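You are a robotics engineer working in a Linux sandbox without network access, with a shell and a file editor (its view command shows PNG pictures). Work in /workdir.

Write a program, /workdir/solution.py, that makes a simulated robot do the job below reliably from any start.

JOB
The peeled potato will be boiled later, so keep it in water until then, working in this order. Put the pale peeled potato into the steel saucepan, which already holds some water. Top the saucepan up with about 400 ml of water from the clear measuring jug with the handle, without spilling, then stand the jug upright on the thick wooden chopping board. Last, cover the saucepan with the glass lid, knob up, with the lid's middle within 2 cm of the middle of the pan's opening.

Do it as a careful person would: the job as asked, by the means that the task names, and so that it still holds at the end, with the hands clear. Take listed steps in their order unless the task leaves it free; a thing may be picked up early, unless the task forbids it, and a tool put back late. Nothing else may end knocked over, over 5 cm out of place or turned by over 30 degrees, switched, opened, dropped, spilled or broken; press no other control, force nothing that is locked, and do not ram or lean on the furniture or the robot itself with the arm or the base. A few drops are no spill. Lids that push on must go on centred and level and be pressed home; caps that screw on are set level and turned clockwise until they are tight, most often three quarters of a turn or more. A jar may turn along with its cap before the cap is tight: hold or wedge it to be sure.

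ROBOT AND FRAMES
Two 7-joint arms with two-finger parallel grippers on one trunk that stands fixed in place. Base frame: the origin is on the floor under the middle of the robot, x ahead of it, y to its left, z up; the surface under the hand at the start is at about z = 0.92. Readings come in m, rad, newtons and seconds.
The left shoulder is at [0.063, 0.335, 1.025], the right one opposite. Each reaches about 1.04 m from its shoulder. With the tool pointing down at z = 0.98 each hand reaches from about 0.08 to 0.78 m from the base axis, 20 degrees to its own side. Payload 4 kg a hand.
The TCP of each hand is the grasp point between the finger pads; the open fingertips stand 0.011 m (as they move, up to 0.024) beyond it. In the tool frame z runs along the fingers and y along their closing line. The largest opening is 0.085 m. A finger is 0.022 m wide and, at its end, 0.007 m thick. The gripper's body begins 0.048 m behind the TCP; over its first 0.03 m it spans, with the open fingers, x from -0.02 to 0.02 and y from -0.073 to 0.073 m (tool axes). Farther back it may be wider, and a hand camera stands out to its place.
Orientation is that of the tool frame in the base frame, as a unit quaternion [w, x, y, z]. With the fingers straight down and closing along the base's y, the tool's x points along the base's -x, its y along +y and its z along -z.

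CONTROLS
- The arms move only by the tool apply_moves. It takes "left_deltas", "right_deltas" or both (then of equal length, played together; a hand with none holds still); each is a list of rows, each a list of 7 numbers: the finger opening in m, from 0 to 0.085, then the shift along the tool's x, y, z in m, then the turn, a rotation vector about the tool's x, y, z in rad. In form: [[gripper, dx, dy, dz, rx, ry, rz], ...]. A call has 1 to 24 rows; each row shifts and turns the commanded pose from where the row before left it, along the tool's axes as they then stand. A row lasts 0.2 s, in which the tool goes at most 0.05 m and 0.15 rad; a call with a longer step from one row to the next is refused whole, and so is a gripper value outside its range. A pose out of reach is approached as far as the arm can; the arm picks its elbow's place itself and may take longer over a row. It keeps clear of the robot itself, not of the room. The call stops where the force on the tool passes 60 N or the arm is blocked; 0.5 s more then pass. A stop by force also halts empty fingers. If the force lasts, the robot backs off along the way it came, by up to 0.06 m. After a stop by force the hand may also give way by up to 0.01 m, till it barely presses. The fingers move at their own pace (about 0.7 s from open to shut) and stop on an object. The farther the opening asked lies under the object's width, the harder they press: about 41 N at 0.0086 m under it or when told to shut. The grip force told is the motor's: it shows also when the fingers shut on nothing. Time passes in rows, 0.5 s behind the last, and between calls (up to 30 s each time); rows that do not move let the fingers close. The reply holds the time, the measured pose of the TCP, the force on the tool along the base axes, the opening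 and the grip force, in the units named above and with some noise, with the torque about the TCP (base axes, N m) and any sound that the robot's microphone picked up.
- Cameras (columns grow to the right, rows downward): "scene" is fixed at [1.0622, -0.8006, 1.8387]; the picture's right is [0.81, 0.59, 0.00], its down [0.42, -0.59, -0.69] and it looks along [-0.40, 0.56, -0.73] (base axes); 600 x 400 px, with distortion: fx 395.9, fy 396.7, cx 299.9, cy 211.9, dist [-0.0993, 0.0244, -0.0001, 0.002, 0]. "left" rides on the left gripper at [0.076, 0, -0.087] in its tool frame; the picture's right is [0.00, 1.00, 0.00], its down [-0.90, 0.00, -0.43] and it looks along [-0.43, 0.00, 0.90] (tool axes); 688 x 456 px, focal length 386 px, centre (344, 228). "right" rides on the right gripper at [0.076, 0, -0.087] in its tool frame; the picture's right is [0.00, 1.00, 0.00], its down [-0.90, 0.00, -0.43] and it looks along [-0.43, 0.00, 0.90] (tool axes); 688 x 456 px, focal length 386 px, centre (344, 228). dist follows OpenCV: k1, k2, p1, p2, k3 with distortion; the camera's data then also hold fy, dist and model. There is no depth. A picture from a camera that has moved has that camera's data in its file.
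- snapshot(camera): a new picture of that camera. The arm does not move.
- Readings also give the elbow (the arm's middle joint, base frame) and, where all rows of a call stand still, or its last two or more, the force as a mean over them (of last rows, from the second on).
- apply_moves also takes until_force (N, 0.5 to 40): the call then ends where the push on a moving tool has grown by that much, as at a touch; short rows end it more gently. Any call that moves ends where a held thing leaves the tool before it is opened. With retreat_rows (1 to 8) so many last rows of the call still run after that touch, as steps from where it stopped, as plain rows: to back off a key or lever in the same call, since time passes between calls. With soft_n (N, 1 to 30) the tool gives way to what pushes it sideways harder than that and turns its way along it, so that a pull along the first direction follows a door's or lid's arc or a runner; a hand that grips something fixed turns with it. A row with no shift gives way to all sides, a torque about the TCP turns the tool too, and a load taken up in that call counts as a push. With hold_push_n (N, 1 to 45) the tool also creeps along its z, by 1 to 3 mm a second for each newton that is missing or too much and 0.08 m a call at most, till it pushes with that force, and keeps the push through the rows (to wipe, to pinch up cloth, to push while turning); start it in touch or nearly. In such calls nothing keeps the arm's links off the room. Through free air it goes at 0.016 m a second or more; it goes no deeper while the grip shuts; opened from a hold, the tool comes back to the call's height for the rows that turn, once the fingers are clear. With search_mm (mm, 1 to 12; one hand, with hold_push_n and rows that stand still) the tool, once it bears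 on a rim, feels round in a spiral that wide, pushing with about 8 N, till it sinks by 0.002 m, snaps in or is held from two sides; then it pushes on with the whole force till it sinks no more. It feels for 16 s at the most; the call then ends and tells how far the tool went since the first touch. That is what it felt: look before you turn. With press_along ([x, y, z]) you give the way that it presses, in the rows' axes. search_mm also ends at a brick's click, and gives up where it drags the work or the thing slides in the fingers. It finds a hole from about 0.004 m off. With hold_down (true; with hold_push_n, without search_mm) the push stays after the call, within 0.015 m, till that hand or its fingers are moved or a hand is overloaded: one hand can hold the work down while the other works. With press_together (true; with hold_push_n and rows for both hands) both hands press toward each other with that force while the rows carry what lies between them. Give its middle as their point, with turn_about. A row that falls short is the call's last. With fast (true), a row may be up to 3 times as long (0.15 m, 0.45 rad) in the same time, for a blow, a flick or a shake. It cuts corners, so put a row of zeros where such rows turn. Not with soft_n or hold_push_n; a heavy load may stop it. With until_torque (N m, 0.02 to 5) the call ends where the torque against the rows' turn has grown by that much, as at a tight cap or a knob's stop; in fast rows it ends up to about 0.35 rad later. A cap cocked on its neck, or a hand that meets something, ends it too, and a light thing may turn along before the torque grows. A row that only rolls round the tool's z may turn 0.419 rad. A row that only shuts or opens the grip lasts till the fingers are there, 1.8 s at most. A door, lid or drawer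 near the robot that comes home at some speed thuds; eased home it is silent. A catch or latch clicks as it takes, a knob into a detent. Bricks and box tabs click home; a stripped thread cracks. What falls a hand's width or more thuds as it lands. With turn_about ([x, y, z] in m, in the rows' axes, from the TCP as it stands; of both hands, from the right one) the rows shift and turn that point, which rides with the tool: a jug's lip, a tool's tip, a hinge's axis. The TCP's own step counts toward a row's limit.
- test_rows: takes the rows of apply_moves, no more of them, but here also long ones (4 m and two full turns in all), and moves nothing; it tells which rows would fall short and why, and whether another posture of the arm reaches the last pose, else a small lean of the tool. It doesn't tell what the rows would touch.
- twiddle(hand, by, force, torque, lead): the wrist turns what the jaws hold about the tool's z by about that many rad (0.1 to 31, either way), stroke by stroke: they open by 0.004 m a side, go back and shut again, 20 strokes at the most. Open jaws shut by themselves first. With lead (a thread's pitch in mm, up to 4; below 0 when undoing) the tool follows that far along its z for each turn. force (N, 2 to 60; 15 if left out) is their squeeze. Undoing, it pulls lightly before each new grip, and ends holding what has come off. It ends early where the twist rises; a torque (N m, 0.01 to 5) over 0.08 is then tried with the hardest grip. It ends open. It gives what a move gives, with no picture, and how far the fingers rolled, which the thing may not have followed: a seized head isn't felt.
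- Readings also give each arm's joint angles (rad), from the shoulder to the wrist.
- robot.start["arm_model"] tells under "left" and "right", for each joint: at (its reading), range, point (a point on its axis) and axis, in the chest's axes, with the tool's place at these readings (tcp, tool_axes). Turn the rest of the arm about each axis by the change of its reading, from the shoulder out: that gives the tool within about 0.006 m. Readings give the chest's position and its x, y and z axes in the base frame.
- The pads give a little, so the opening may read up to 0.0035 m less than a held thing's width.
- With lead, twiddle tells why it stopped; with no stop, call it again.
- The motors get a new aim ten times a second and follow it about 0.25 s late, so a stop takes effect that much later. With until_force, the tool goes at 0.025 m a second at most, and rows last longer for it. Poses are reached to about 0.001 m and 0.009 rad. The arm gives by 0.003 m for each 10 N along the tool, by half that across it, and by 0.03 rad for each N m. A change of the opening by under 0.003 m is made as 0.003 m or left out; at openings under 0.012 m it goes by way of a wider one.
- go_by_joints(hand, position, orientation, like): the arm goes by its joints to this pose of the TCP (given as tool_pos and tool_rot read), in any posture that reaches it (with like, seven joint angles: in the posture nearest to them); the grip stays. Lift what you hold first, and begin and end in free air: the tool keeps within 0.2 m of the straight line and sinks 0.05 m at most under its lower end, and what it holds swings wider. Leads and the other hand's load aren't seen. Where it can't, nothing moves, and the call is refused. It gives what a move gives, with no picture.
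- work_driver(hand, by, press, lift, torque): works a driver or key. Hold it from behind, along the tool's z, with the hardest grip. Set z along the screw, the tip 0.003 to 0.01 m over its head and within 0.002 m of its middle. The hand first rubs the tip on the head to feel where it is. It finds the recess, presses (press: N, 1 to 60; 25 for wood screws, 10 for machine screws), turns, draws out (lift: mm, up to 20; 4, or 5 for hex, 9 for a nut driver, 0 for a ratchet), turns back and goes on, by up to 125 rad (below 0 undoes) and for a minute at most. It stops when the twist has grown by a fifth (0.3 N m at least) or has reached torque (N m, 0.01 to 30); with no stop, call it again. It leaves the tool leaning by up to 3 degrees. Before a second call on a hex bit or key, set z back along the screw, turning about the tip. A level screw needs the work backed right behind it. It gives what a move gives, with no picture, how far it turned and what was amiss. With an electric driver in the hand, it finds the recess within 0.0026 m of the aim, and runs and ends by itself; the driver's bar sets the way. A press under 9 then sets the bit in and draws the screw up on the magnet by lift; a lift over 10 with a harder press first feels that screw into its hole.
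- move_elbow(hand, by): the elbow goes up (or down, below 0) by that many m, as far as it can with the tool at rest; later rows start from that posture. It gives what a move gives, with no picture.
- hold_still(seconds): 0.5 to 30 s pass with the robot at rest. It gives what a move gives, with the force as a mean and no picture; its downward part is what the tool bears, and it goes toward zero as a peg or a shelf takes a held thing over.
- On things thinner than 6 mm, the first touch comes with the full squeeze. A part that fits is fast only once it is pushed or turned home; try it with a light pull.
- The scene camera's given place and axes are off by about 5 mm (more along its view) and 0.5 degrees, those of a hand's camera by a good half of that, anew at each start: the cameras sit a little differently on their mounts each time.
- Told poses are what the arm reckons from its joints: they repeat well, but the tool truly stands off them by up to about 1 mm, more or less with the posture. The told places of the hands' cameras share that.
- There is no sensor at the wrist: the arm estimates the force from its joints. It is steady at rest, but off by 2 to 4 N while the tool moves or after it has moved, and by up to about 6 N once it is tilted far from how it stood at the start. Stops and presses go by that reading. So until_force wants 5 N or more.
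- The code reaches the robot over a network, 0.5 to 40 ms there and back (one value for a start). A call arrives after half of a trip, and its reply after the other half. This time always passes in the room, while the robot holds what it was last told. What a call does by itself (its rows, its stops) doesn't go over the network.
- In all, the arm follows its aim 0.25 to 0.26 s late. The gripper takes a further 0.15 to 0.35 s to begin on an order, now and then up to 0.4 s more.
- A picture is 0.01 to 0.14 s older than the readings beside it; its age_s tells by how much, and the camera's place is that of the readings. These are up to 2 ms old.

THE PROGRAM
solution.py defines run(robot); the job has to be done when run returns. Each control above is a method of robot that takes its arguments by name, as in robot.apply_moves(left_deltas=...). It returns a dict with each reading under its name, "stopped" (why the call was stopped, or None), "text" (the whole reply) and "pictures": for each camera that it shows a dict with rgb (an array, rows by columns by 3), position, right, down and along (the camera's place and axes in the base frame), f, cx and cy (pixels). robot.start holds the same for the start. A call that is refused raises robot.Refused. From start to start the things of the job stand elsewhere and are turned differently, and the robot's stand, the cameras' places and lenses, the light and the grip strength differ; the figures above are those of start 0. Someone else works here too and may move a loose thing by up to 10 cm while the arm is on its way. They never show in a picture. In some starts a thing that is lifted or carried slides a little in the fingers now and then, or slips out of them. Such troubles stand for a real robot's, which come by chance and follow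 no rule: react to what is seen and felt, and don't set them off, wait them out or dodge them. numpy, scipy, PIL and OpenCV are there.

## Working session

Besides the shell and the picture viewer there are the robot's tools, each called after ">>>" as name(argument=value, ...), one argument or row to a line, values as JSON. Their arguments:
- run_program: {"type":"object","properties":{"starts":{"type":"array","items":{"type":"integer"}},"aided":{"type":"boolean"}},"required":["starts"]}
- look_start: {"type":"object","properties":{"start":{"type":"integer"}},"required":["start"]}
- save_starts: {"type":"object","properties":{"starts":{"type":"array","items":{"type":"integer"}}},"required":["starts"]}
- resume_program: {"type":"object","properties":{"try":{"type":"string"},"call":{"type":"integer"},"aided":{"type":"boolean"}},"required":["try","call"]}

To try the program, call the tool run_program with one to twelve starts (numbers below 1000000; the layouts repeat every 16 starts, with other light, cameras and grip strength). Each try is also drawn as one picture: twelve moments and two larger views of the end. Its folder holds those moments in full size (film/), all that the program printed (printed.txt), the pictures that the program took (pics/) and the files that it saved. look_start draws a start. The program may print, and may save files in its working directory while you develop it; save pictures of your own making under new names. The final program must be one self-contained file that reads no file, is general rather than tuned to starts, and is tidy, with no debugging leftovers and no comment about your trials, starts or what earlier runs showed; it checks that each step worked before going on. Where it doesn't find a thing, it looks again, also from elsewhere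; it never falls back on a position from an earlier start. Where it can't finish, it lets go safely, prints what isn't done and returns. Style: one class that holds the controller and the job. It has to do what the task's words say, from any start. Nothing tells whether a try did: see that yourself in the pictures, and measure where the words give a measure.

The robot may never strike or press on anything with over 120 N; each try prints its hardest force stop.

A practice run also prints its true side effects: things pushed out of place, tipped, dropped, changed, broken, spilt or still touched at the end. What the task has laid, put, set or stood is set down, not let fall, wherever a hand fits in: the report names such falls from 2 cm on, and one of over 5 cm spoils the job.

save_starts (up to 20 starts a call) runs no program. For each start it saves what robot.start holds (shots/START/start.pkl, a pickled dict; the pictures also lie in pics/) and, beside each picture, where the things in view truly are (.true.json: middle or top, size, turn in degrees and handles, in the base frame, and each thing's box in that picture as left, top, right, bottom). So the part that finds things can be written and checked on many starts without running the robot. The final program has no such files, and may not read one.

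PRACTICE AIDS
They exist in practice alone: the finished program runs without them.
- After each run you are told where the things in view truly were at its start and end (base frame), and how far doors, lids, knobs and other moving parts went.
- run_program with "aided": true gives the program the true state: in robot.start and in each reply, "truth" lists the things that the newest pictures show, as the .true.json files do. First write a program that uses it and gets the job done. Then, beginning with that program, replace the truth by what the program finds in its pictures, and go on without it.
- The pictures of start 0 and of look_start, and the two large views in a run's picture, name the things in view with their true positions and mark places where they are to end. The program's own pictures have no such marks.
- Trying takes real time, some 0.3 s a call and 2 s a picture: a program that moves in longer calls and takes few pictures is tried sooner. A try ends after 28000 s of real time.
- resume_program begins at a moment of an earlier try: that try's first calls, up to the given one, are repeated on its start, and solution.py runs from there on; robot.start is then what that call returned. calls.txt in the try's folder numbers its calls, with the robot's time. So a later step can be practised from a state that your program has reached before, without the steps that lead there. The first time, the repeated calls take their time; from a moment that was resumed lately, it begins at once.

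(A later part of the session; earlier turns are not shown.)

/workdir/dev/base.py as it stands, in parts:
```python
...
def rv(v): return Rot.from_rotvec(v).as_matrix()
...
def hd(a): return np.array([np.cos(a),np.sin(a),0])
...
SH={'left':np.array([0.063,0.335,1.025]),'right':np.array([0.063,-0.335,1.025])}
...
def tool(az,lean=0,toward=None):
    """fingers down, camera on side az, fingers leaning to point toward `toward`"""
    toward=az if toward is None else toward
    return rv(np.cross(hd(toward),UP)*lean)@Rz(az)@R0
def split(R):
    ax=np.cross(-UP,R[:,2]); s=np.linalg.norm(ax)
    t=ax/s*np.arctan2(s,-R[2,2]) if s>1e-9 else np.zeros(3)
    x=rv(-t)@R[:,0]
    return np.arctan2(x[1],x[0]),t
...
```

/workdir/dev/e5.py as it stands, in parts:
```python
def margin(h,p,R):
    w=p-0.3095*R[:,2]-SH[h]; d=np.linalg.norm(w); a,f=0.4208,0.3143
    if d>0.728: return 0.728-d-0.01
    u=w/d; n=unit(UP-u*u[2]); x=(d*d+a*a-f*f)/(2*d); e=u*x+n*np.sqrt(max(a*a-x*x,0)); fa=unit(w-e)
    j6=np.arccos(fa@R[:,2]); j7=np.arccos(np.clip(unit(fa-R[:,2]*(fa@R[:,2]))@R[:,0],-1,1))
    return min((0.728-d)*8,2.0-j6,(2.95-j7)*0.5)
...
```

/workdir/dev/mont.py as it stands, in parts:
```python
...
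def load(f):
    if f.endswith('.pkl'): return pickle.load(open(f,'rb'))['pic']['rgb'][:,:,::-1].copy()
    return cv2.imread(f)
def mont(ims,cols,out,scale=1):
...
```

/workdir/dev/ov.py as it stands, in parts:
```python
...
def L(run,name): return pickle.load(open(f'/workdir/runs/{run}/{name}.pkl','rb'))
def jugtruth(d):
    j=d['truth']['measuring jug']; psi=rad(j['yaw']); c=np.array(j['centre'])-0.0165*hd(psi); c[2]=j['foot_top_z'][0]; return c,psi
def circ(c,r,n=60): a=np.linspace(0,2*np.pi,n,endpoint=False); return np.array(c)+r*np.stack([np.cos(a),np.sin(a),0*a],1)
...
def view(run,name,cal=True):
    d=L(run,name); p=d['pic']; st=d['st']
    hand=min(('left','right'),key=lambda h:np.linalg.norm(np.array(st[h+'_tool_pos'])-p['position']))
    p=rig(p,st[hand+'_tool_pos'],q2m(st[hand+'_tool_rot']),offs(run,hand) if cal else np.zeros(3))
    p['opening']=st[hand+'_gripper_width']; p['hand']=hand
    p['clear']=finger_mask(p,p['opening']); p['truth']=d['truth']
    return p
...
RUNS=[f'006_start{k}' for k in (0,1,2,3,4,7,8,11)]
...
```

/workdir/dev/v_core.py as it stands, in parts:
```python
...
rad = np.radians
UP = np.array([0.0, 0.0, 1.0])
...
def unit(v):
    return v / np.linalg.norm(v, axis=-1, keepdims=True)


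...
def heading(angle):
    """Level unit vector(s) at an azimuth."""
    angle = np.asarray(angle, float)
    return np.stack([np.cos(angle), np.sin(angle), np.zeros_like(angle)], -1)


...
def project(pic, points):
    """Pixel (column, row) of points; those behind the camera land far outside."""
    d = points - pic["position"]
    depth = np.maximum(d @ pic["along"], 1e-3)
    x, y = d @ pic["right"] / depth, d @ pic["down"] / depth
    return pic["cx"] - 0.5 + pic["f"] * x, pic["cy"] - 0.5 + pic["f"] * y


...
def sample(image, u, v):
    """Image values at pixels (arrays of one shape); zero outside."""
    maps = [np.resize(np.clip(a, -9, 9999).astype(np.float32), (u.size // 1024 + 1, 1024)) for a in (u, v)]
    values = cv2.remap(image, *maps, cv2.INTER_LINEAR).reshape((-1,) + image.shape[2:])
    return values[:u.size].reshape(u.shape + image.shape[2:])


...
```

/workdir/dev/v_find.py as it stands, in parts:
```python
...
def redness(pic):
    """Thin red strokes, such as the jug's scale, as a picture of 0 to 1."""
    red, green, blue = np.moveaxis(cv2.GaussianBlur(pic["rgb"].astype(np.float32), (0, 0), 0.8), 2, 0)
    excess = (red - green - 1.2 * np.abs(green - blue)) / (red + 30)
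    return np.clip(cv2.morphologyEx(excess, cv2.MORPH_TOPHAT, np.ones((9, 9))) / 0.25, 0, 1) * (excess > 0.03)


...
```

```bash
cd /workdir; cat > /tmp/v/t1.py <<'E'
import sys; sys.path.insert(0,'/workdir/dev')
from ov import *
import json,glob
exec(open('dev/e5.py').read().split('def both')[0])
def hold(c,psi,al):
    a=psi-rad(al); return c+0.0565*hd(a)+0.112*UP,tool(a-np.pi/2,rad(4),a+np.pi)
def pp(pc,s,th,al):
    g,R=hold(np.zeros(3),s+np.pi,al); lip=0.069*hd(s)+0.145*UP; M=rv(np.cross(UP,hd(s))*th)
    z=np.interp(th,rad([0,30,45,60,80]),[0.17,0.09,0.055,0.04,0.035])
    Lp=pc-hd(s)*np.interp(th,rad([0,30,45]),[0.07,0.055,0.045])+z*UP
    return Lp+M@(g-lip),M@R
for k in range(16):
    T={t['name']:t for t in json.load(open(glob.glob(f'shots/{k}/**/*scene.true.json',recursive=True)[0]))} if 0 else None
    f=glob.glob(f'shots/{k}/**/*scene*.true.json',recursive=True)[0]; J=json.load(open(f)); J=J if isinstance(J,list) else J[list(J)[-1]]
    T={t['name']:t for t in J}
    t=T['saucepan']; pc=np.array(t['centre'])-0.083*hd(rad(t['yaw'])); pc[2]=1.017
    j=T['measuring jug']; c=np.array(j['centre'])-0.0165*hd(rad(j['yaw'])); c[2]=0.92
    print(k,np.round(pc[:2],2),t['yaw'],'board near',round(T['chopping board']['centre'][0]-0.2145-pc[0],3),'jug',np.round(c[:2],2),j['yaw'],[round(float(margin('right',*hold(c,rad(j['yaw']),al))),2) for al in (36,50)],'|',[ (s,round(float(min(margin('right',*pp(pc,rad(s),rad(th),36)) for th in (0,30,60,82))),2)) for s in range(90,200,15)])
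# retained volume
z=np.linspace(0.011,0.145,135)[:,None,None]; x=np.linspace(-0.06,0.07,261)[None,:,None]; y=np.linspace(-0.06,0.06,241)[None,None,:]
ins=np.hypot(x,y)<0.0478+0.069*z; dv=0.001*0.0005*0.0005*1e6
for lip in (0.0578,0.069):
    print(lip,[(th,int((ins&((z-0.145)*np.cos(rad(th))-(x-lip)*np.sin(rad(th))<0)).sum()*dv)) for th in (45,50,55,60,65,67,70,72,75,78,80,85)])
E
python3 /tmp/v/t1.py; grep jug_70 runs/006_start*/printed.txt | sed 's/F \[.*q/q/' | cut -c1-220
```

```text
0 [ 0.52 -0.02] 180.0 board near 0.124 jug [ 0.41 -0.45] -21.0 [0.41, 0.31] | [(90, -0.38), (105, -0.12), (120, 0.08), (135, -0.01), (150, -0.05), (165, -0.09), (180, -0.12), (195, -0.14)]
1 [0.47 0.03] 180.0 board near 0.124 jug [ 0.4  -0.27] -39.0 [0.06, -0.05] | [(90, -0.5), (105, -0.24), (120, 0.01), (135, 0.01), (150, -0.03), (165, -0.08), (180, -0.1), (195, -0.12)]
2 [0.47 0.03] 180.0 board near 0.124 jug [ 0.41 -0.33] 64.0 [0.65, 0.64] | [(90, -0.5), (105, -0.24), (120, 0.01), (135, 0.01), (150, -0.03), (165, -0.08), (180, -0.1), (195, -0.12)]
3 [0.36 0.09] 84.0 board near 0.232 jug [ 0.35 -0.3 ] 26.0 [0.57, 0.47] | [(90, -0.67), (105, -0.42), (120, -0.18), (135, 0.05), (150, -0.02), (165, -0.01), (180, -0.07), (195, -0.08)]
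4 [0.32 0.08] -86.0 board near 0.274 jug [ 0.33 -0.4 ] 102.0 [0.74, 0.73] | [(90, -0.67), (105, -0.44), (120, -0.22), (135, 0.0), (150, 0.0), (165, -0.08), (180, -0.09), (195, -0.05)]
5 [ 0.42 -0.02] 180.0 board near 0.124 jug [ 0.38 -0.22] -94.0 [0.34, 0.5] | [(90, -0.39), (105, -0.18), (120, 0.03), (135, -0.02), (150, -0.06), (165, -0.09), (180, -0.04), (195, -0.07)]
6 [ 0.52 -0.07] 180.0 board near 0.124 jug [ 0.42 -0.31] -84.0 [0.09, 0.23] | [(90, -0.28), (105, -0.04), (120, 0.03), (135, -0.08), (150, -0.08), (165, -0.08), (180, -0.1), (195, -0.12)]
7 [0.37 0.02] 122.0 board near 0.174 jug [ 0.35 -0.34] -11.0 [0.38, 0.29] | [(90, -0.49), (105, -0.28), (120, -0.07), (135, 0.03), (150, -0.08), (165, -0.03), (180, -0.02), (195, -0.05)]
8 [ 0.36 -0.06] 97.0 board near 0.234 jug [ 0.45 -0.44] 140.0 [0.77, 0.74] | [(90, -0.33), (105, -0.16), (120, 0.02), (135, -0.05), (150, -0.04), (165, -0.09), (180, 0.04), (195, -0.08)]
9 [ 0.47 -0.02] 180.0 board near 0.124 jug [ 0.41 -0.43] -14.0 [0.44, 0.34] | [(90, -0.38), (105, -0.15), (120, 0.08), (135, -0.03), (150, -0.01), (165, -0.05), (180, -0.08), (195, -0.1)]
10 [ 0.47 -0.02] 180.0 board near 0.124 jug [ 0.39 -0.4 ] -48.0 [0.17, 0.06] | [(90, -0.38), (105, -0.15), (120, 0.08), (135, -0.03), (150, -0.01), (165, -0.05), (180, -0.08), (195, -0.1)]
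11 [ 0.42 -0.02] 180.0 board near 0.124 jug [ 0.33 -0.28] 124.0 [0.74, 0.72] | [(90, -0.39), (105, -0.18), (120, 0.03), (135, -0.02), (150, -0.06), (165, -0.09), (180, -0.04), (195, -0.07)]
12 [ 0.42 -0.02] 180.0 board near 0.124 jug [ 0.39 -0.38] -93.0 [0.06, 0.2] | [(90, -0.39), (105, -0.18), (120, 0.03), (135, -0.02), (150, -0.06), (165, -0.09), (180, -0.04), (195, -0.07)]
13 [ 0.41 -0.05] -96.0 board near 0.185 jug [ 0.32 -0.46] 95.0 [0.74, 0.73] | [(90, -0.33), (105, -0.13), (120, 0.06), (135, -0.06), (150, -0.03), (165, -0.07), (180, -0.02), (195, -0.04)]
14 [ 0.52 -0.02] 180.0 board near 0.124 jug [ 0.42 -0.2 ] -168.0 [0.81, 0.78] | [(90, -0.38), (105, -0.12), (120, 0.08), (135, -0.01), (150, -0.05), (165, -0.09), (180, -0.12), (195, -0.14)]
15 [ 0.47 -0.02] 180.0 board near 0.126 jug [ 0.38 -0.22] -82.0 [0.22, 0.37] | [(90, -0.38), (105, -0.15), (120, 0.08), (135, -0.03), (150, -0.01), (165, -0.05), (180, -0.08), (195, -0.1)]
0.0578 [(45, 648), (50, 555), (55, 448), (60, 343), (65, 248), (67, 213), (70, 165), (72, 135), (75, 94), (78, 59), (80, 38), (85, 2)]
0.069 [(45, 548), (50, 438), (55, 326), (60, 226), (65, 141), (67, 112), (70, 73), (72, 51), (75, 24), (78, 6), (80, 0), (85, 0)]
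runs/006_start0/printed.txt:jug_70 [0.566, -0.159, 1.106] -84.0 tilt 67 tcp [0.5192, -0.1339, 1.1515] w 0.004 38.1 q [0.9, 0.7, 0.0, 1.1, 1.0, 1.9, 1.9]
runs/006_start1/printed.txt:jug_70 [0.518, -0.106, 1.109] -76.0 tilt 70 tcp [0.4697, -0.0835, 1.1507] w 0.0047 41.7 q [1.2, 0.7, 0.2, 1.1, 0.9, 2.0, 2.0]
runs/006_start11/printed.txt:jug_70 [0.469, -0.162, 1.104] -72.0 tilt 68 tcp [0.4199, -0.1331, 1.1506] w 0.0048 23.9 q [1.1, 0.6, 0.1, 1.4, 0.9, 2.0, 1.8]
runs/006_start2/printed.txt:jug_70 [0.519, -0.105, 1.109] -70.0 tilt 70 tcp [0.4702, -0.083, 1.151] w 0.0051 32.4 q [1.1, 0.7, 0.2, 1.1, 0.9, 2.0, 2.0]
runs/006_start3/printed.txt:jug_70 [0.478, -0.324, 0.992] 26.0 tilt 0 tcp [0.3628, -0.0243, 1.1508] w 0.0 18.9 q [1.5, 0.8, 0.6, 1.0, 0.6, 2.1, 2.0]
runs/006_start4/printed.txt:jug_70 [0.415, -0.032, 1.103] -47.0 tilt 66 tcp [0.3582, -0.0214, 1.1515] w 0.0053 26.6 q [1.4, 0.6, 0.0, 1.3, 0.9, 1.9, 1.8]
runs/006_start7/printed.txt:jug_70 [0.42, -0.129, 1.1] -85.0 tilt 67 tcp [0.3709, -0.093, 1.1508] w 0.0035 18.9 q [1.4, 0.6, 0.3, 1.3, 0.8, 2.0, 1.8]
runs/006_start8/printed.txt:jug_70 [0.408, -0.192, 1.11] -65.0 tilt 70 tcp [0.3602, -0.1711, 1.1512] w 0.0052 34.4 q [1.1, 0.4, -0.1, 1.6, 0.8, 2.0, 1.6]
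```

```bash
cd /workdir; cat > /tmp/v/t1.py <<'E'
import sys; sys.path.insert(0,'/workdir/dev')
from ov import *
from v_find import *
ims=[]
az=rad(np.arange(-140,-50,0.25)); zs=np.arange(0.145,0.01,-0.00025)
for dr in (-0.001,0,0.001,0.002):
  for run,n in [(RUNS[2],'jug_shut'),(RUNS[6],'jug_shut'),(RUNS[4],'jug_shut'),(RUNS[4],'jug_hover02')]:
    p=view(run,n); c,psi=jugtruth(p)
    P=c+(0.0495+dr+0.072*zs)[:,None,None]*heading(az+psi)[None]+zs[:,None,None]*UP
    im=cv2.cvtColor(np.uint8(255*sample(redness(p),*project(p,P))),cv2.COLOR_GRAY2BGR)
    for z in np.arange(0.02,0.145,0.01): im[int((0.145-z)/0.00025),::4]=(0,160,0)
    for a in range(-140,-50,10): im[::4,(a+140)*4]=(0,160,0)
    ims.append(im)
mont(ims[:8]+ims[8:],8,'/tmp/v/a.png',0.65)
E
python3 /tmp/v/t1.py
```

```text
(no output)
```

View /tmp/v/a.png

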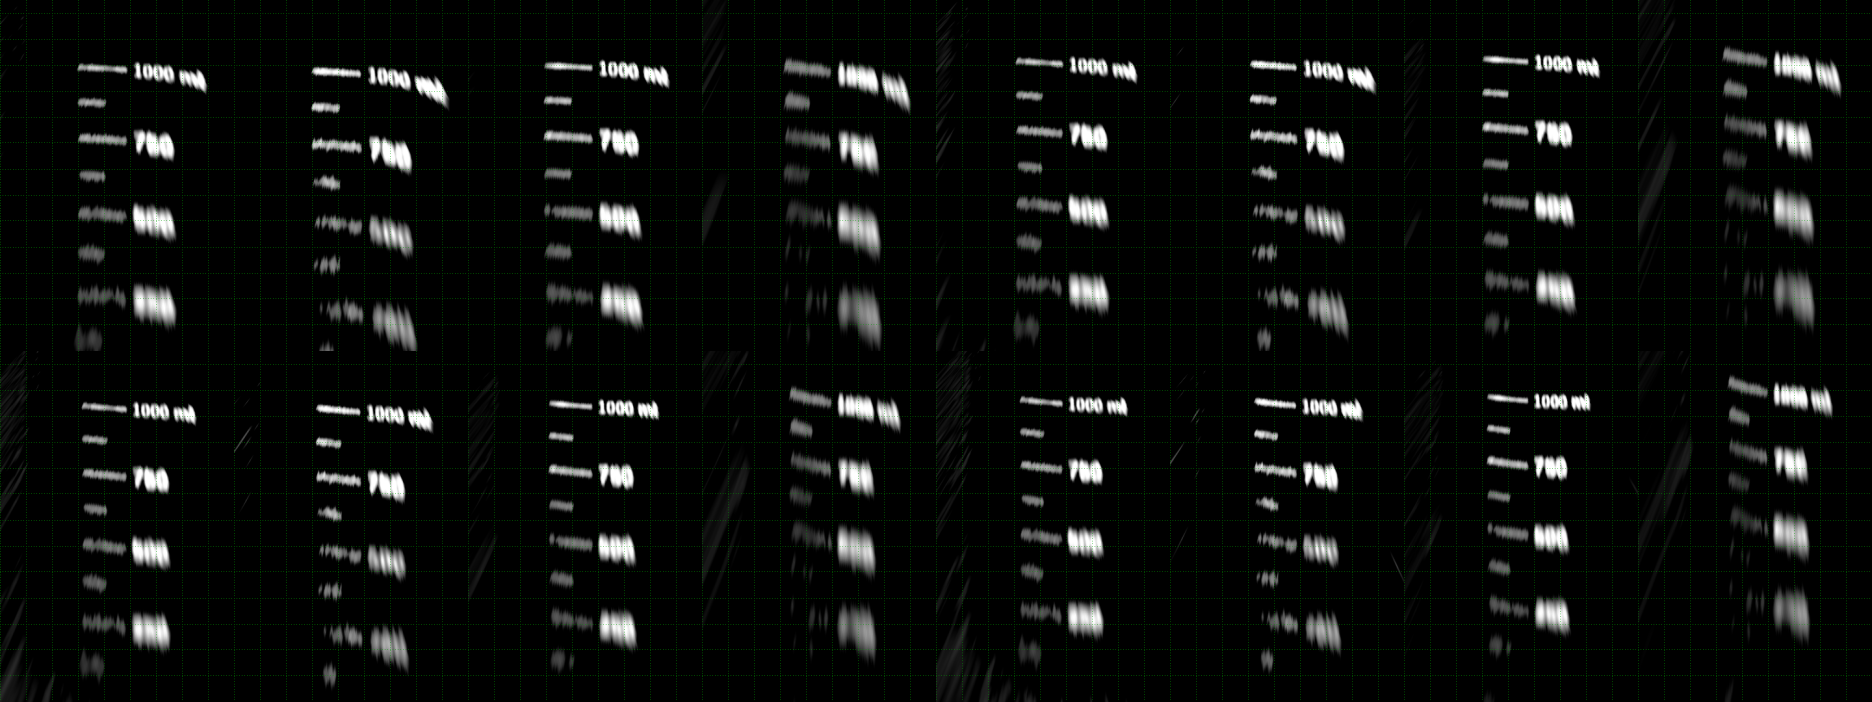

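```bash
cd /workdir; sed -i 's/0.0165\*hd(psi)/0.0145*hd(psi)/' dev/ov.py; cat > /tmp/v/t1.py <<'E'
import sys; sys.path.insert(0,'/workdir/dev')
from ov import *
from v_find import *
ims=[]
az=rad(np.arange(-130,-60,0.2)); zs=np.arange(0.145,0.01,-0.0002)
for dr in (0,0.0005,0.001,0.0015):
  S=0
  for run in RUNS:
    p=view(run,'jug_shut'); c,psi=jugtruth(p)
    P=c+(0.0495+dr+0.072*zs)[:,None,None]*heading(az+psi)[None]+zs[:,None,None]*UP
    r=sample(redness(p),*project(p,P)); S=S+r/8
    if dr==0.001:
        prof=r[:,(az>rad(-109))&(az<rad(-103))].mean(1); prof=cv2.GaussianBlur(prof[:,None],(0,0),4)[:,0]
        pk=[round(zs[k]*1000,1) for k in range(20,len(zs)-20) if prof[k]>=prof[k-20:k+20].max() and prof[k]>0.08]; print(run,[float(x) for x in pk])
  im=cv2.cvtColor(np.uint8(255*S),cv2.COLOR_GRAY2BGR)
  for z in np.arange(0.02,0.145,0.01): im[int((0.145-z)/0.0002),::4]=(0,160,0)
  for a in range(-130,-60,10): im[::4,(a+130)*5]=(0,160,0)
  ims.append(im)
mont(ims,4,'/tmp/v/a.png',1.2)
E
python3 /tmp/v/t1.py
```

```text
006_start0 [123.6, 110.6, 97.4, 83.6, 20.8]
006_start1 [123.6, 110.8, 97.6, 84.6, 70.2, 21.8]
006_start2 [122.4, 109.6, 96.2, 82.6, 68.6, 53.8, 38.0, 21.8]
006_start3 [126.4, 114.0, 101.2, 87.8, 74.6, 59.6, 45.2, 28.6]
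006_start4 [123.4, 110.6, 97.4, 83.8, 69.8, 55.0, 39.6, 23.4]
006_start7 [123.0, 110.2, 97.0, 83.4, 69.2, 54.6]
006_start8 [121.4, 108.2, 94.6, 80.8, 66.2, 50.4, 33.8, 17.8]
006_start11 [122.0, 108.8, 95.4, 81.8]
```

View /tmp/v/a.png

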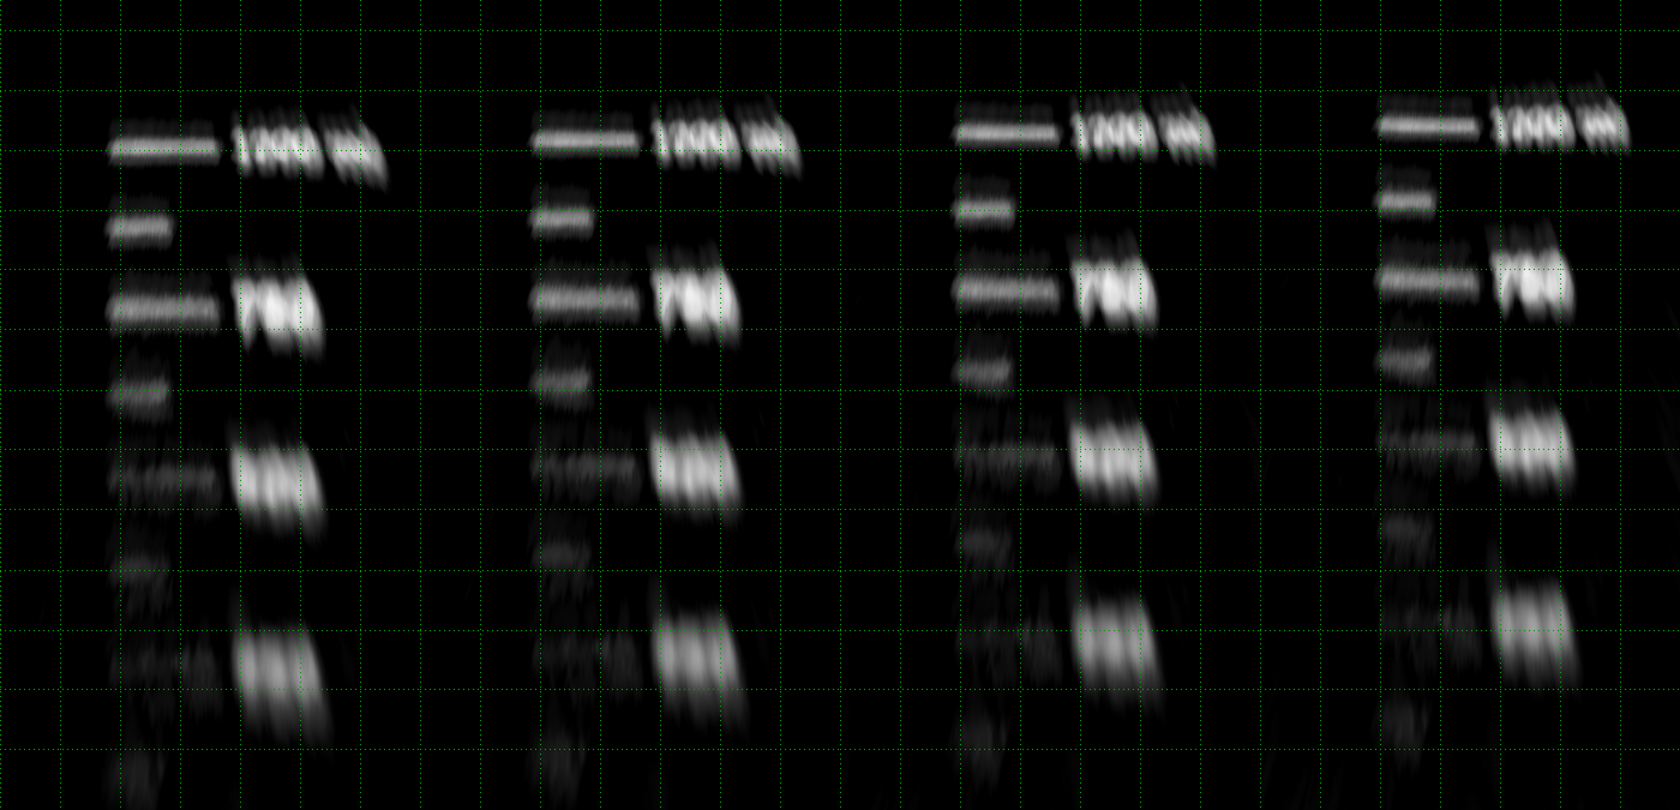

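```bash
cd /workdir; cat > /tmp/v/t1.py <<'E'
import sys; sys.path.insert(0,'/workdir/dev')
from ov import *
def model(h,p,R):
    w=p-0.3095*R[:,2]-SH[h]; d=np.linalg.norm(w); a,f=0.4208,0.3143
    u=w/d; n=unit(UP-u*u[2]); x=(d*d+a*a-f*f)/(2*d); e=u*x+n*np.sqrt(max(a*a-x*x,0)); fa=unit(w-e)
    l=R.T@fa
    return d,np.arccos(l[2]),np.arctan2(l[1],l[0])
for run in RUNS[::2]+RUNS[1:2]:
    for n in ['near_l','near_r','far_r','pot_hover03','pot_in','jug_top','jug_shut','jug_lift','jug_over','jug_70','jug_back','jug_board','jug_set','lid_hover03','lid_set']:
        d=L(run,n); st=d['st']; p=view(run,n); h=p['hand']; m=model(h,p['tcp'],p['axes']); q=st[h+'_joint angles']
        print(run[4:],n,h,np.round(m,2),np.round(q,2))
E
python3 /tmp/v/t1.py
```

```text
start0 near_l left [0.65 1.87 0.21] [ 0.35  0.01  0.15  0.99  0.05  1.87 -0.19]
start0 near_r right [ 0.65  1.87 -0.22] [ 0.39  0.02  0.18  0.99  0.06  1.87 -0.19]
start0 far_r right [ 0.59  1.04 -0.45] [ 0.46  0.11  0.1   1.27  0.29  1.03 -0.42]
start0 pot_hover03 left [0.69 1.2  2.31] [ 0.54  0.9   0.35  0.7  -0.31  1.23 -2.18]
start0 pot_in left [0.63 1.33 2.54] [ 0.82  0.71  0.35  1.12 -0.23  1.35 -2.37]
start0 jug_top right [0.53 1.37 0.01] [ 0.07 -0.25  0.26  1.57  0.11  1.37 -0.1 ]
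start0 jug_shut right [ 0.54  1.37 -2.22] [-0.1   0.32  0.48  1.53 -0.19  1.39 -2.07]
start0 jug_lift right [ 0.61  1.72 -2.24] [-0.11  0.3   0.5   1.2  -0.17  1.74 -2.1 ]
start0 jug_over right [0.66 1.74 2.52] [-0.06  0.5  -0.58  0.89  0.22  1.76  2.35]
start0 jug_70 right [0.63 1.94 1.93] [0.93 0.7  0.02 1.12 1.02 1.92 1.94]
start0 jug_back right [0.66 1.74 2.52] [ 0.11  0.46 -0.21  0.9   0.05  1.75  2.47]
start0 jug_board right [0.72 1.88 1.46] [ 0.1   0.76  0.03  0.43 -0.02  1.89  1.48]
start0 jug_set right [0.69 1.64 1.46] [ 0.11  0.7   0.02  0.72 -0.    1.65  1.48]
start0 lid_hover03 left [0.38 0.81 0.  ] [ 0.07  0.02  0.09  2.1  -0.01  0.82  0.03]
start0 lid_set left [0.62 1.27 0.  ] [ 0.52  0.5  -0.23  1.17  0.13  1.27 -0.07]
start2 near_l left [0.65 1.88 0.21] [ 0.36  0.02  0.16  0.99  0.05  1.88 -0.18]
start2 near_r right [ 0.65  1.87 -0.21] [ 0.36  0.02  0.15  0.99  0.05  1.87 -0.18]
start2 far_r right [ 0.59  1.03 -0.46] [ 0.43  0.1   0.07  1.28  0.3   1.02 -0.43]
start2 pot_hover03 left [0.68 1.35 2.3 ] [ 0.52  0.85  0.37  0.78 -0.3   1.38 -2.15]
start2 pot_in left [0.56 1.18 2.54] [ 0.85  0.55  0.36  1.43 -0.2   1.19 -2.36]
start2 jug_top right [0.52 1.38 0.01] [ 0.16 -0.29  0.11  1.6   0.04  1.38 -0.03]
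start2 jug_shut right [ 0.53  1.38 -1.26] [ 0.13  0.29  0.1   1.54 -0.    1.38 -1.22]
start2 jug_lift right [ 0.61  1.72 -1.26] [ 0.13  0.27  0.11  1.22 -0.01  1.72 -1.22]
start2 jug_over right [0.64 1.7  2.39] [-0.01  0.43 -0.66  1.03  0.22  1.72  2.2 ]
start2 jug_70 right [0.64 2.05 1.9 ] [1.15 0.74 0.23 1.05 0.87 1.96 1.96]
start2 jug_back right [0.64 1.69 2.39] [ 0.39  0.35  0.06  1.05 -0.06  1.7   2.42]
start2 jug_board right [0.68 1.74 1.37] [ 0.33  0.59  0.33  0.75 -0.19  1.75  1.48]
start2 jug_set right [0.65 1.53 1.35] [ 0.36  0.56  0.32  0.99 -0.16  1.54  1.47]
start2 lid_hover03 left [ 0.33  0.83 -0.01] [ 0.24 -0.14 -0.03  2.24 -0.02  0.83  0.05]
start2 lid_set left [ 0.56  1.19 -0.01] [ 0.45  0.33 -0.24  1.41  0.08  1.2  -0.06]
start4 near_l left [0.65 1.87 0.21] [ 0.62  0.01  0.42  1.    0.05  1.87 -0.18]
start4 near_r right [ 0.65  1.87 -0.22] [ 0.44  0.02  0.23  0.99  0.05  1.87 -0.19]
start4 far_r right [ 0.59  1.03 -0.44] [ 0.5   0.1   0.15  1.28  0.28  1.02 -0.4 ]
start4 pot_hover03 left [0.68 1.36 2.3 ] [ 0.59  0.87  0.59  0.78 -0.48  1.42 -2.09]
start4 pot_in left [0.43 1.02 2.67] [ 1.26  0.23  0.61  1.92 -0.15  1.03 -2.47]
start4 jug_top right [0.5  1.46 0.  ] [ 0.1  -0.46  0.15  1.69  0.16  1.48 -0.19]
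start4 jug_shut right [ 0.45  1.3  -0.54] [ 0.05  0.03  0.08  1.86  0.06  1.3  -0.52]
start4 jug_lift right [ 0.53  1.64 -0.51] [ 0.05 -0.02  0.08  1.54  0.05  1.64 -0.49]
start4 jug_over right [0.61 1.65 2.5 ] [ 0.29  0.28 -0.43  1.2   0.07  1.65  2.41]
start4 jug_70 right [0.59 1.96 1.79] [1.4  0.58 0.05 1.33 0.92 1.94 1.81]
start4 jug_back right [0.61 1.65 2.5 ] [ 0.6   0.25  0.03  1.2  -0.06  1.66  2.52]
start4 jug_board right [0.68 1.73 1.36] [ 0.35  0.6   0.39  0.76 -0.22  1.75  1.49]
start4 jug_set right [0.65 1.55 1.35] [ 0.41  0.57  0.42  0.96 -0.21  1.57  1.51]
start4 lid_hover03 left [0.36 0.82 0.01] [ 1.41 -0.39  1.24  2.18  0.55  0.95 -0.61]
start4 lid_set left [0.45 1.13 0.  ] [ 1.7  -0.09  0.89  1.86  0.09  1.13 -0.07]
start8 near_l left [0.65 1.88 0.22] [ 0.41  0.02  0.21  0.99  0.06  1.87 -0.19]
start8 near_r right [ 0.65  1.87 -0.22] [ 0.48  0.02  0.26  0.99  0.06  1.87 -0.19]
start8 far_r right [ 0.59  1.03 -0.45] [ 0.53  0.1   0.19  1.28  0.26  1.02 -0.4 ]
start8 pot_hover03 left [0.67 1.23 2.35] [ 0.6   0.83  0.39  0.83 -0.33  1.26 -2.19]
start8 pot_in left [0.55 1.16 2.8 ] [ 1.16  0.52  0.39  1.49 -0.2   1.18 -2.62]
start8 jug_top right [0.54 1.35 0.  ] [ 0.18 -0.18  0.35  1.52  0.1   1.35 -0.08]
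start8 jug_shut right [0.5  1.26 0.2 ] [0.18 0.19 0.33 1.68 0.01 1.26 0.28]
start8 jug_lift right [0.58 1.61 0.23] [0.17 0.16 0.33 1.36 0.01 1.61 0.3 ]
start8 jug_over right [0.55 1.61 2.51] [ 0.22  0.03  0.    1.46 -0.05  1.61  2.53]
start8 jug_70 right [0.53 1.99 1.62] [ 1.1   0.44 -0.06  1.58  0.84  2.    1.61]
start8 jug_back right [0.55 1.6  2.52] [ 0.44  0.02  0.23  1.47 -0.06  1.61  2.55]
start8 jug_board right [0.68 1.71 1.45] [ 0.31  0.58  0.47  0.8  -0.26  1.74  1.61]
start8 jug_set right [0.64 1.5  1.44] [ 0.34  0.55  0.45  1.04 -0.23  1.52  1.61]
start8 lid_hover03 left [0.38 0.82 0.  ] [ 0.21  0.02  0.74  2.1  -0.03  0.82  0.06]
start8 lid_set left [0.55 1.17 0.01] [ 0.89  0.28 -0.02  1.48  0.01  1.17  0.  ]
start1 near_l left [0.65 1.88 0.21] [ 0.37  0.02  0.17  0.98  0.05  1.88 -0.18]
start1 near_r right [ 0.65  1.87 -0.21] [ 0.39  0.02  0.18  0.99  0.05  1.87 -0.19]
start1 far_r right [ 0.59  1.04 -0.45] [ 0.46  0.11  0.1   1.27  0.29  1.03 -0.42]
start1 pot_hover03 left [0.68 1.37 2.29] [ 0.52  0.86  0.39  0.76 -0.31  1.39 -2.15]
start1 pot_in left [0.56 1.17 2.53] [ 0.86  0.55  0.37  1.44 -0.21  1.18 -2.34]
start1 jug_top right [ 0.51  1.39 -0.  ] [ 0.24 -0.3   0.05  1.61  0.02  1.38 -0.  ]
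start1 jug_shut right [ 0.48  1.28 -2.92] [-0.06  0.13 -0.01  1.74 -0.07  1.28 -2.91]
start1 jug_lift right [ 0.56  1.63 -2.95] [-0.05  0.09  0.    1.43 -0.06  1.63 -2.94]
start1 jug_over right [0.64 1.69 2.39] [-0.13  0.47 -0.9   1.03  0.33  1.73  2.12]
start1 jug_70 right [0.64 2.05 1.89] [1.15 0.74 0.23 1.06 0.87 1.96 1.96]
start1 jug_back right [0.64 1.69 2.39] [ 0.38  0.35  0.05  1.05 -0.07  1.69  2.42]
start1 jug_board right [0.69 1.74 1.36] [ 0.33  0.6   0.33  0.75 -0.19  1.75  1.47]
start1 jug_set right [0.65 1.53 1.36] [ 0.36  0.56  0.31  0.99 -0.16  1.54  1.48]
start1 lid_hover03 left [ 0.34  0.83 -0.  ] [ 0.21 -0.13  0.08  2.23  0.01  0.83  0.02]
start1 lid_set left [ 0.56  1.19 -0.  ] [ 0.48  0.33 -0.21  1.42  0.08  1.19 -0.05]
```

```bash
cd /workdir; ls; ls dev; wc -l dev/*.py; cat dev/v_core.py
```

```text
__pycache__
dev
pics
runs
shots
solution.py
start0
base.py
e1.py
e2.py
e3.py
e4.py
e5.py
e6.py
geo.py
mont.py
ov.py
v_core.py
v_find.py
   76 dev/base.py
   19 dev/e1.py
   35 dev/e2.py
   24 dev/e3.py
   90 dev/e4.py
  101 dev/e5.py
   11 dev/e6.py
   23 dev/geo.py
   15 dev/mont.py
   37 dev/ov.py
  153 dev/v_core.py
  180 dev/v_find.py
  764 total
import cv2
import numpy as np
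from scipy.spatial.transform import Rotation

rad = np.radians
UP = np.array([0.0, 0.0, 1.0])
TABLE = 0.92


def unit(v):
    return v / np.linalg.norm(v, axis=-1, keepdims=True)


def wrap(angle):
    return (angle + np.pi) % (2 * np.pi) - np.pi


def heading(angle):
    """Level unit vector(s) at an azimuth."""
    angle = np.asarray(angle, float)
    return np.stack([np.cos(angle), np.sin(angle), np.zeros_like(angle)], -1)


def azimuth(v):
    return np.arctan2(v[..., 1], v[..., 0])


def turn(rotvec):
    return Rotation.from_rotvec(rotvec).as_matrix()


def project(pic, points):
    """Pixel (column, row) of points; those behind the camera land far outside."""
    d = points - pic["position"]
    depth = np.maximum(d @ pic["along"], 1e-3)
    x, y = d @ pic["right"] / depth, d @ pic["down"] / depth
    return pic["cx"] - 0.5 + pic["f"] * x, pic["cy"] - 0.5 + pic["f"] * y


def backproject(pic, u, v, height):
    """Where the rays of pixels meet a level plane."""
    x = (np.asarray(u, float)[..., None] + 0.5 - pic["cx"]) / pic["f"]
    y = (np.asarray(v, float)[..., None] + 0.5 - pic["cy"]) / pic["f"]
    ray = pic["along"] + x * pic["right"] + y * pic["down"]
    return pic["position"] + ray * (height - pic["position"][2]) / np.minimum(ray[..., 2:], -1e-3)


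def sample(image, u, v):
    """Image values at pixels (arrays of one shape); zero outside."""
    maps = [np.resize(np.clip(a, -9, 9999).astype(np.float32), (u.size // 1024 + 1, 1024)) for a in (u, v)]
    values = cv2.remap(image, *maps, cv2.INTER_LINEAR).reshape((-1,) + image.shape[2:])
    return values[:u.size].reshape(u.shape + image.shape[2:])


def finger_mask(pic, opening):
    """1 where a hand camera sees past its own fingers."""
    mask = np.ones(pic["rgb"].shape[:2], np.uint8)
    gap = max(2900 * opening / 2 - 8, 0)
    tip = np.interp(opening, [0.0, 0.05, 0.085], [258, 262, 284])
    outline = np.array([[gap, tip], [gap + 50, tip], [gap + 95, tip + 60], [gap + 150, tip + 90],
                        [gap + 290, 460], [gap + 15, 460], [gap, tip + 60]])
    for side in (-1, 1):
        cv2.fillPoly(mask, [np.int32(outline * [side, 1] + [pic["cx"], 0])], 0)
    return mask.astype(np.float32)


def edge_field(pic, blur):
    """Per pixel: edge direction as a double-angle vector of length 0 to 1, and visibility."""
    fields = pic.setdefault("fields", {})
    if not fields:
        image = cv2.GaussianBlur(pic["rgb"].astype(np.float32), (0, 0), 0.8)
        gx, gy = cv2.Sobel(image, -1, 1, 0), cv2.Sobel(image, -1, 0, 1)
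        tensor = np.dstack([(gx * gx - gy * gy).sum(2), (2 * gx * gy).sum(2), (gx * gx + gy * gy).sum(2)])
        tensor = cv2.GaussianBlur(tensor, (0, 0), 1.0)
        energy = tensor[..., 2]
        scale = cv2.dilate(energy, np.ones((5, 5))) + 2.0 * np.percentile(energy, 25) + 100.0
        fields[0] = np.dstack([tensor[..., :2] / scale[..., None], np.ones_like(scale)]) * pic["clear"][..., None]
    if blur not in fields:
        fields[blur] = cv2.GaussianBlur(fields[0], (0, 0), blur)
    return fields[blur]


def edge_support(pic, points, tangents, blur=0):
    """How well the picture has an edge along each curve point (-1 to 1), and whether it is seen."""
    u, v = project(pic, points)
    du, dv = project(pic, points + 1e-4 * tangents)
    du, dv = du - u, dv - v
    field = sample(edge_field(pic, blur), u, v)
    along = field[..., 0] * (dv * dv - du * du) - field[..., 1] * 2 * du * dv
    return along / (du * du + dv * dv + 1e-12), field[..., 2]


def edge_score(pic, points, tangents):
    """Mean edge support over the part of a curve in view; low if little is in view."""
    support, seen = edge_support(pic, points, tangents)
    return float(support.sum() / max(seen.sum(), 0.4 * seen.size))


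def fit(score, guess, spread, blurs=(6, 4, 3, 2, 1, 1, 0, 0, 0, 0), samples=400):
    """Cross-entropy search for the parameters that maximise score(parameter rows, blur)."""
    random = np.random.default_rng(0)
    mean, spread = np.array(guess, float), np.array(spread, float)
    root = np.diag(spread)
    for blur in blurs:
        rows = mean + random.standard_normal((samples, len(mean))) @ root.T
        rows[0] = mean
        best = rows[np.argsort(-score(rows, blur))[:max(samples // 16, 12)]]
        steps = best - mean
        mean = best.mean(0)
        cover = np.atleast_2d(np.cov(best.T)) + 0.3 * steps.T @ steps / len(best)
        root = np.linalg.cholesky(cover + np.diag((0.02 * spread) ** 2))
    return mean


def circle(centres, radius, count=60):
    """Points and tangents of level circles; centres is (..., 3)."""
    angles = np.arange(count) * 2 * np.pi / count
    points = centres[..., None, :] + np.asarray(radius)[..., None, None] * heading(angles)
    return points, np.broadcast_to(heading(angles + np.pi / 2), points.shape)


def segments(ends, count):
    """Points and tangents along straight lines, given as (..., line, 2, 3)."""
    ends = np.asarray(ends, float)
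    first, step = ends[..., :1, :], ends[..., 1:, :] - ends[..., :1, :]
    points = first + step * ((np.arange(count) + 0.5) / count)[:, None]
    shape = ends.shape[:-3] + (-1, 3)
    return points.reshape(shape), np.broadcast_to(unit(step), points.shape).reshape(shape)


def join(*curves):
    return tuple(np.concatenate(part, -2) for part in zip(*curves))


def mount_error(pic):
    """How far a hand camera sits off its told place (tool axes), from the open finger pads."""
    grey = pic["rgb"].astype(np.float32).mean(2)
    inner, outer, rear, tip = 0.04385, 0.0491, -0.0267, 0.0073
    sides = [([inner, rear], [inner, tip], [1, 0]), ([outer, rear], [outer, tip - 0.008], [-1, 0]),
             ([inner, rear], [outer, rear], [0, 1]), ([inner, tip], [outer, tip], [0, -1])]
    ends = np.array([[[[0.011, sign * y, z] for y, z in side[:2]] for side in sides] for sign in (-1, 1)])
    inward = np.array([[[[0, sign * side[2][0], side[2][1]]] for side in sides] for sign in (-1, 1)])
    points = segments(ends[:, :, None], 10)[0]

    def score(shifts, blur):
        image = np.log(cv2.GaussianBlur(grey, (0, 0), 0.7 + blur) + 10)
        within, beside = (sample(image, *project(pic, pic["tcp"] + (
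            points + way * (1 + blur) * inward - shifts[:, None, None, None]) @ pic["axes"].T))
            for way in (0.00025, -0.00025))
        step = (within - beside).mean(-1)
        return (step[..., :2].sum(-1) + 0.5 * np.minimum(np.abs(step[..., 2:]), 0.2).sum(-1)).sum(-1)

    return fit(score, np.zeros(3), [0.003] * 3, (5, 4, 3, 2, 1, 1, 0, 0, 0))
```

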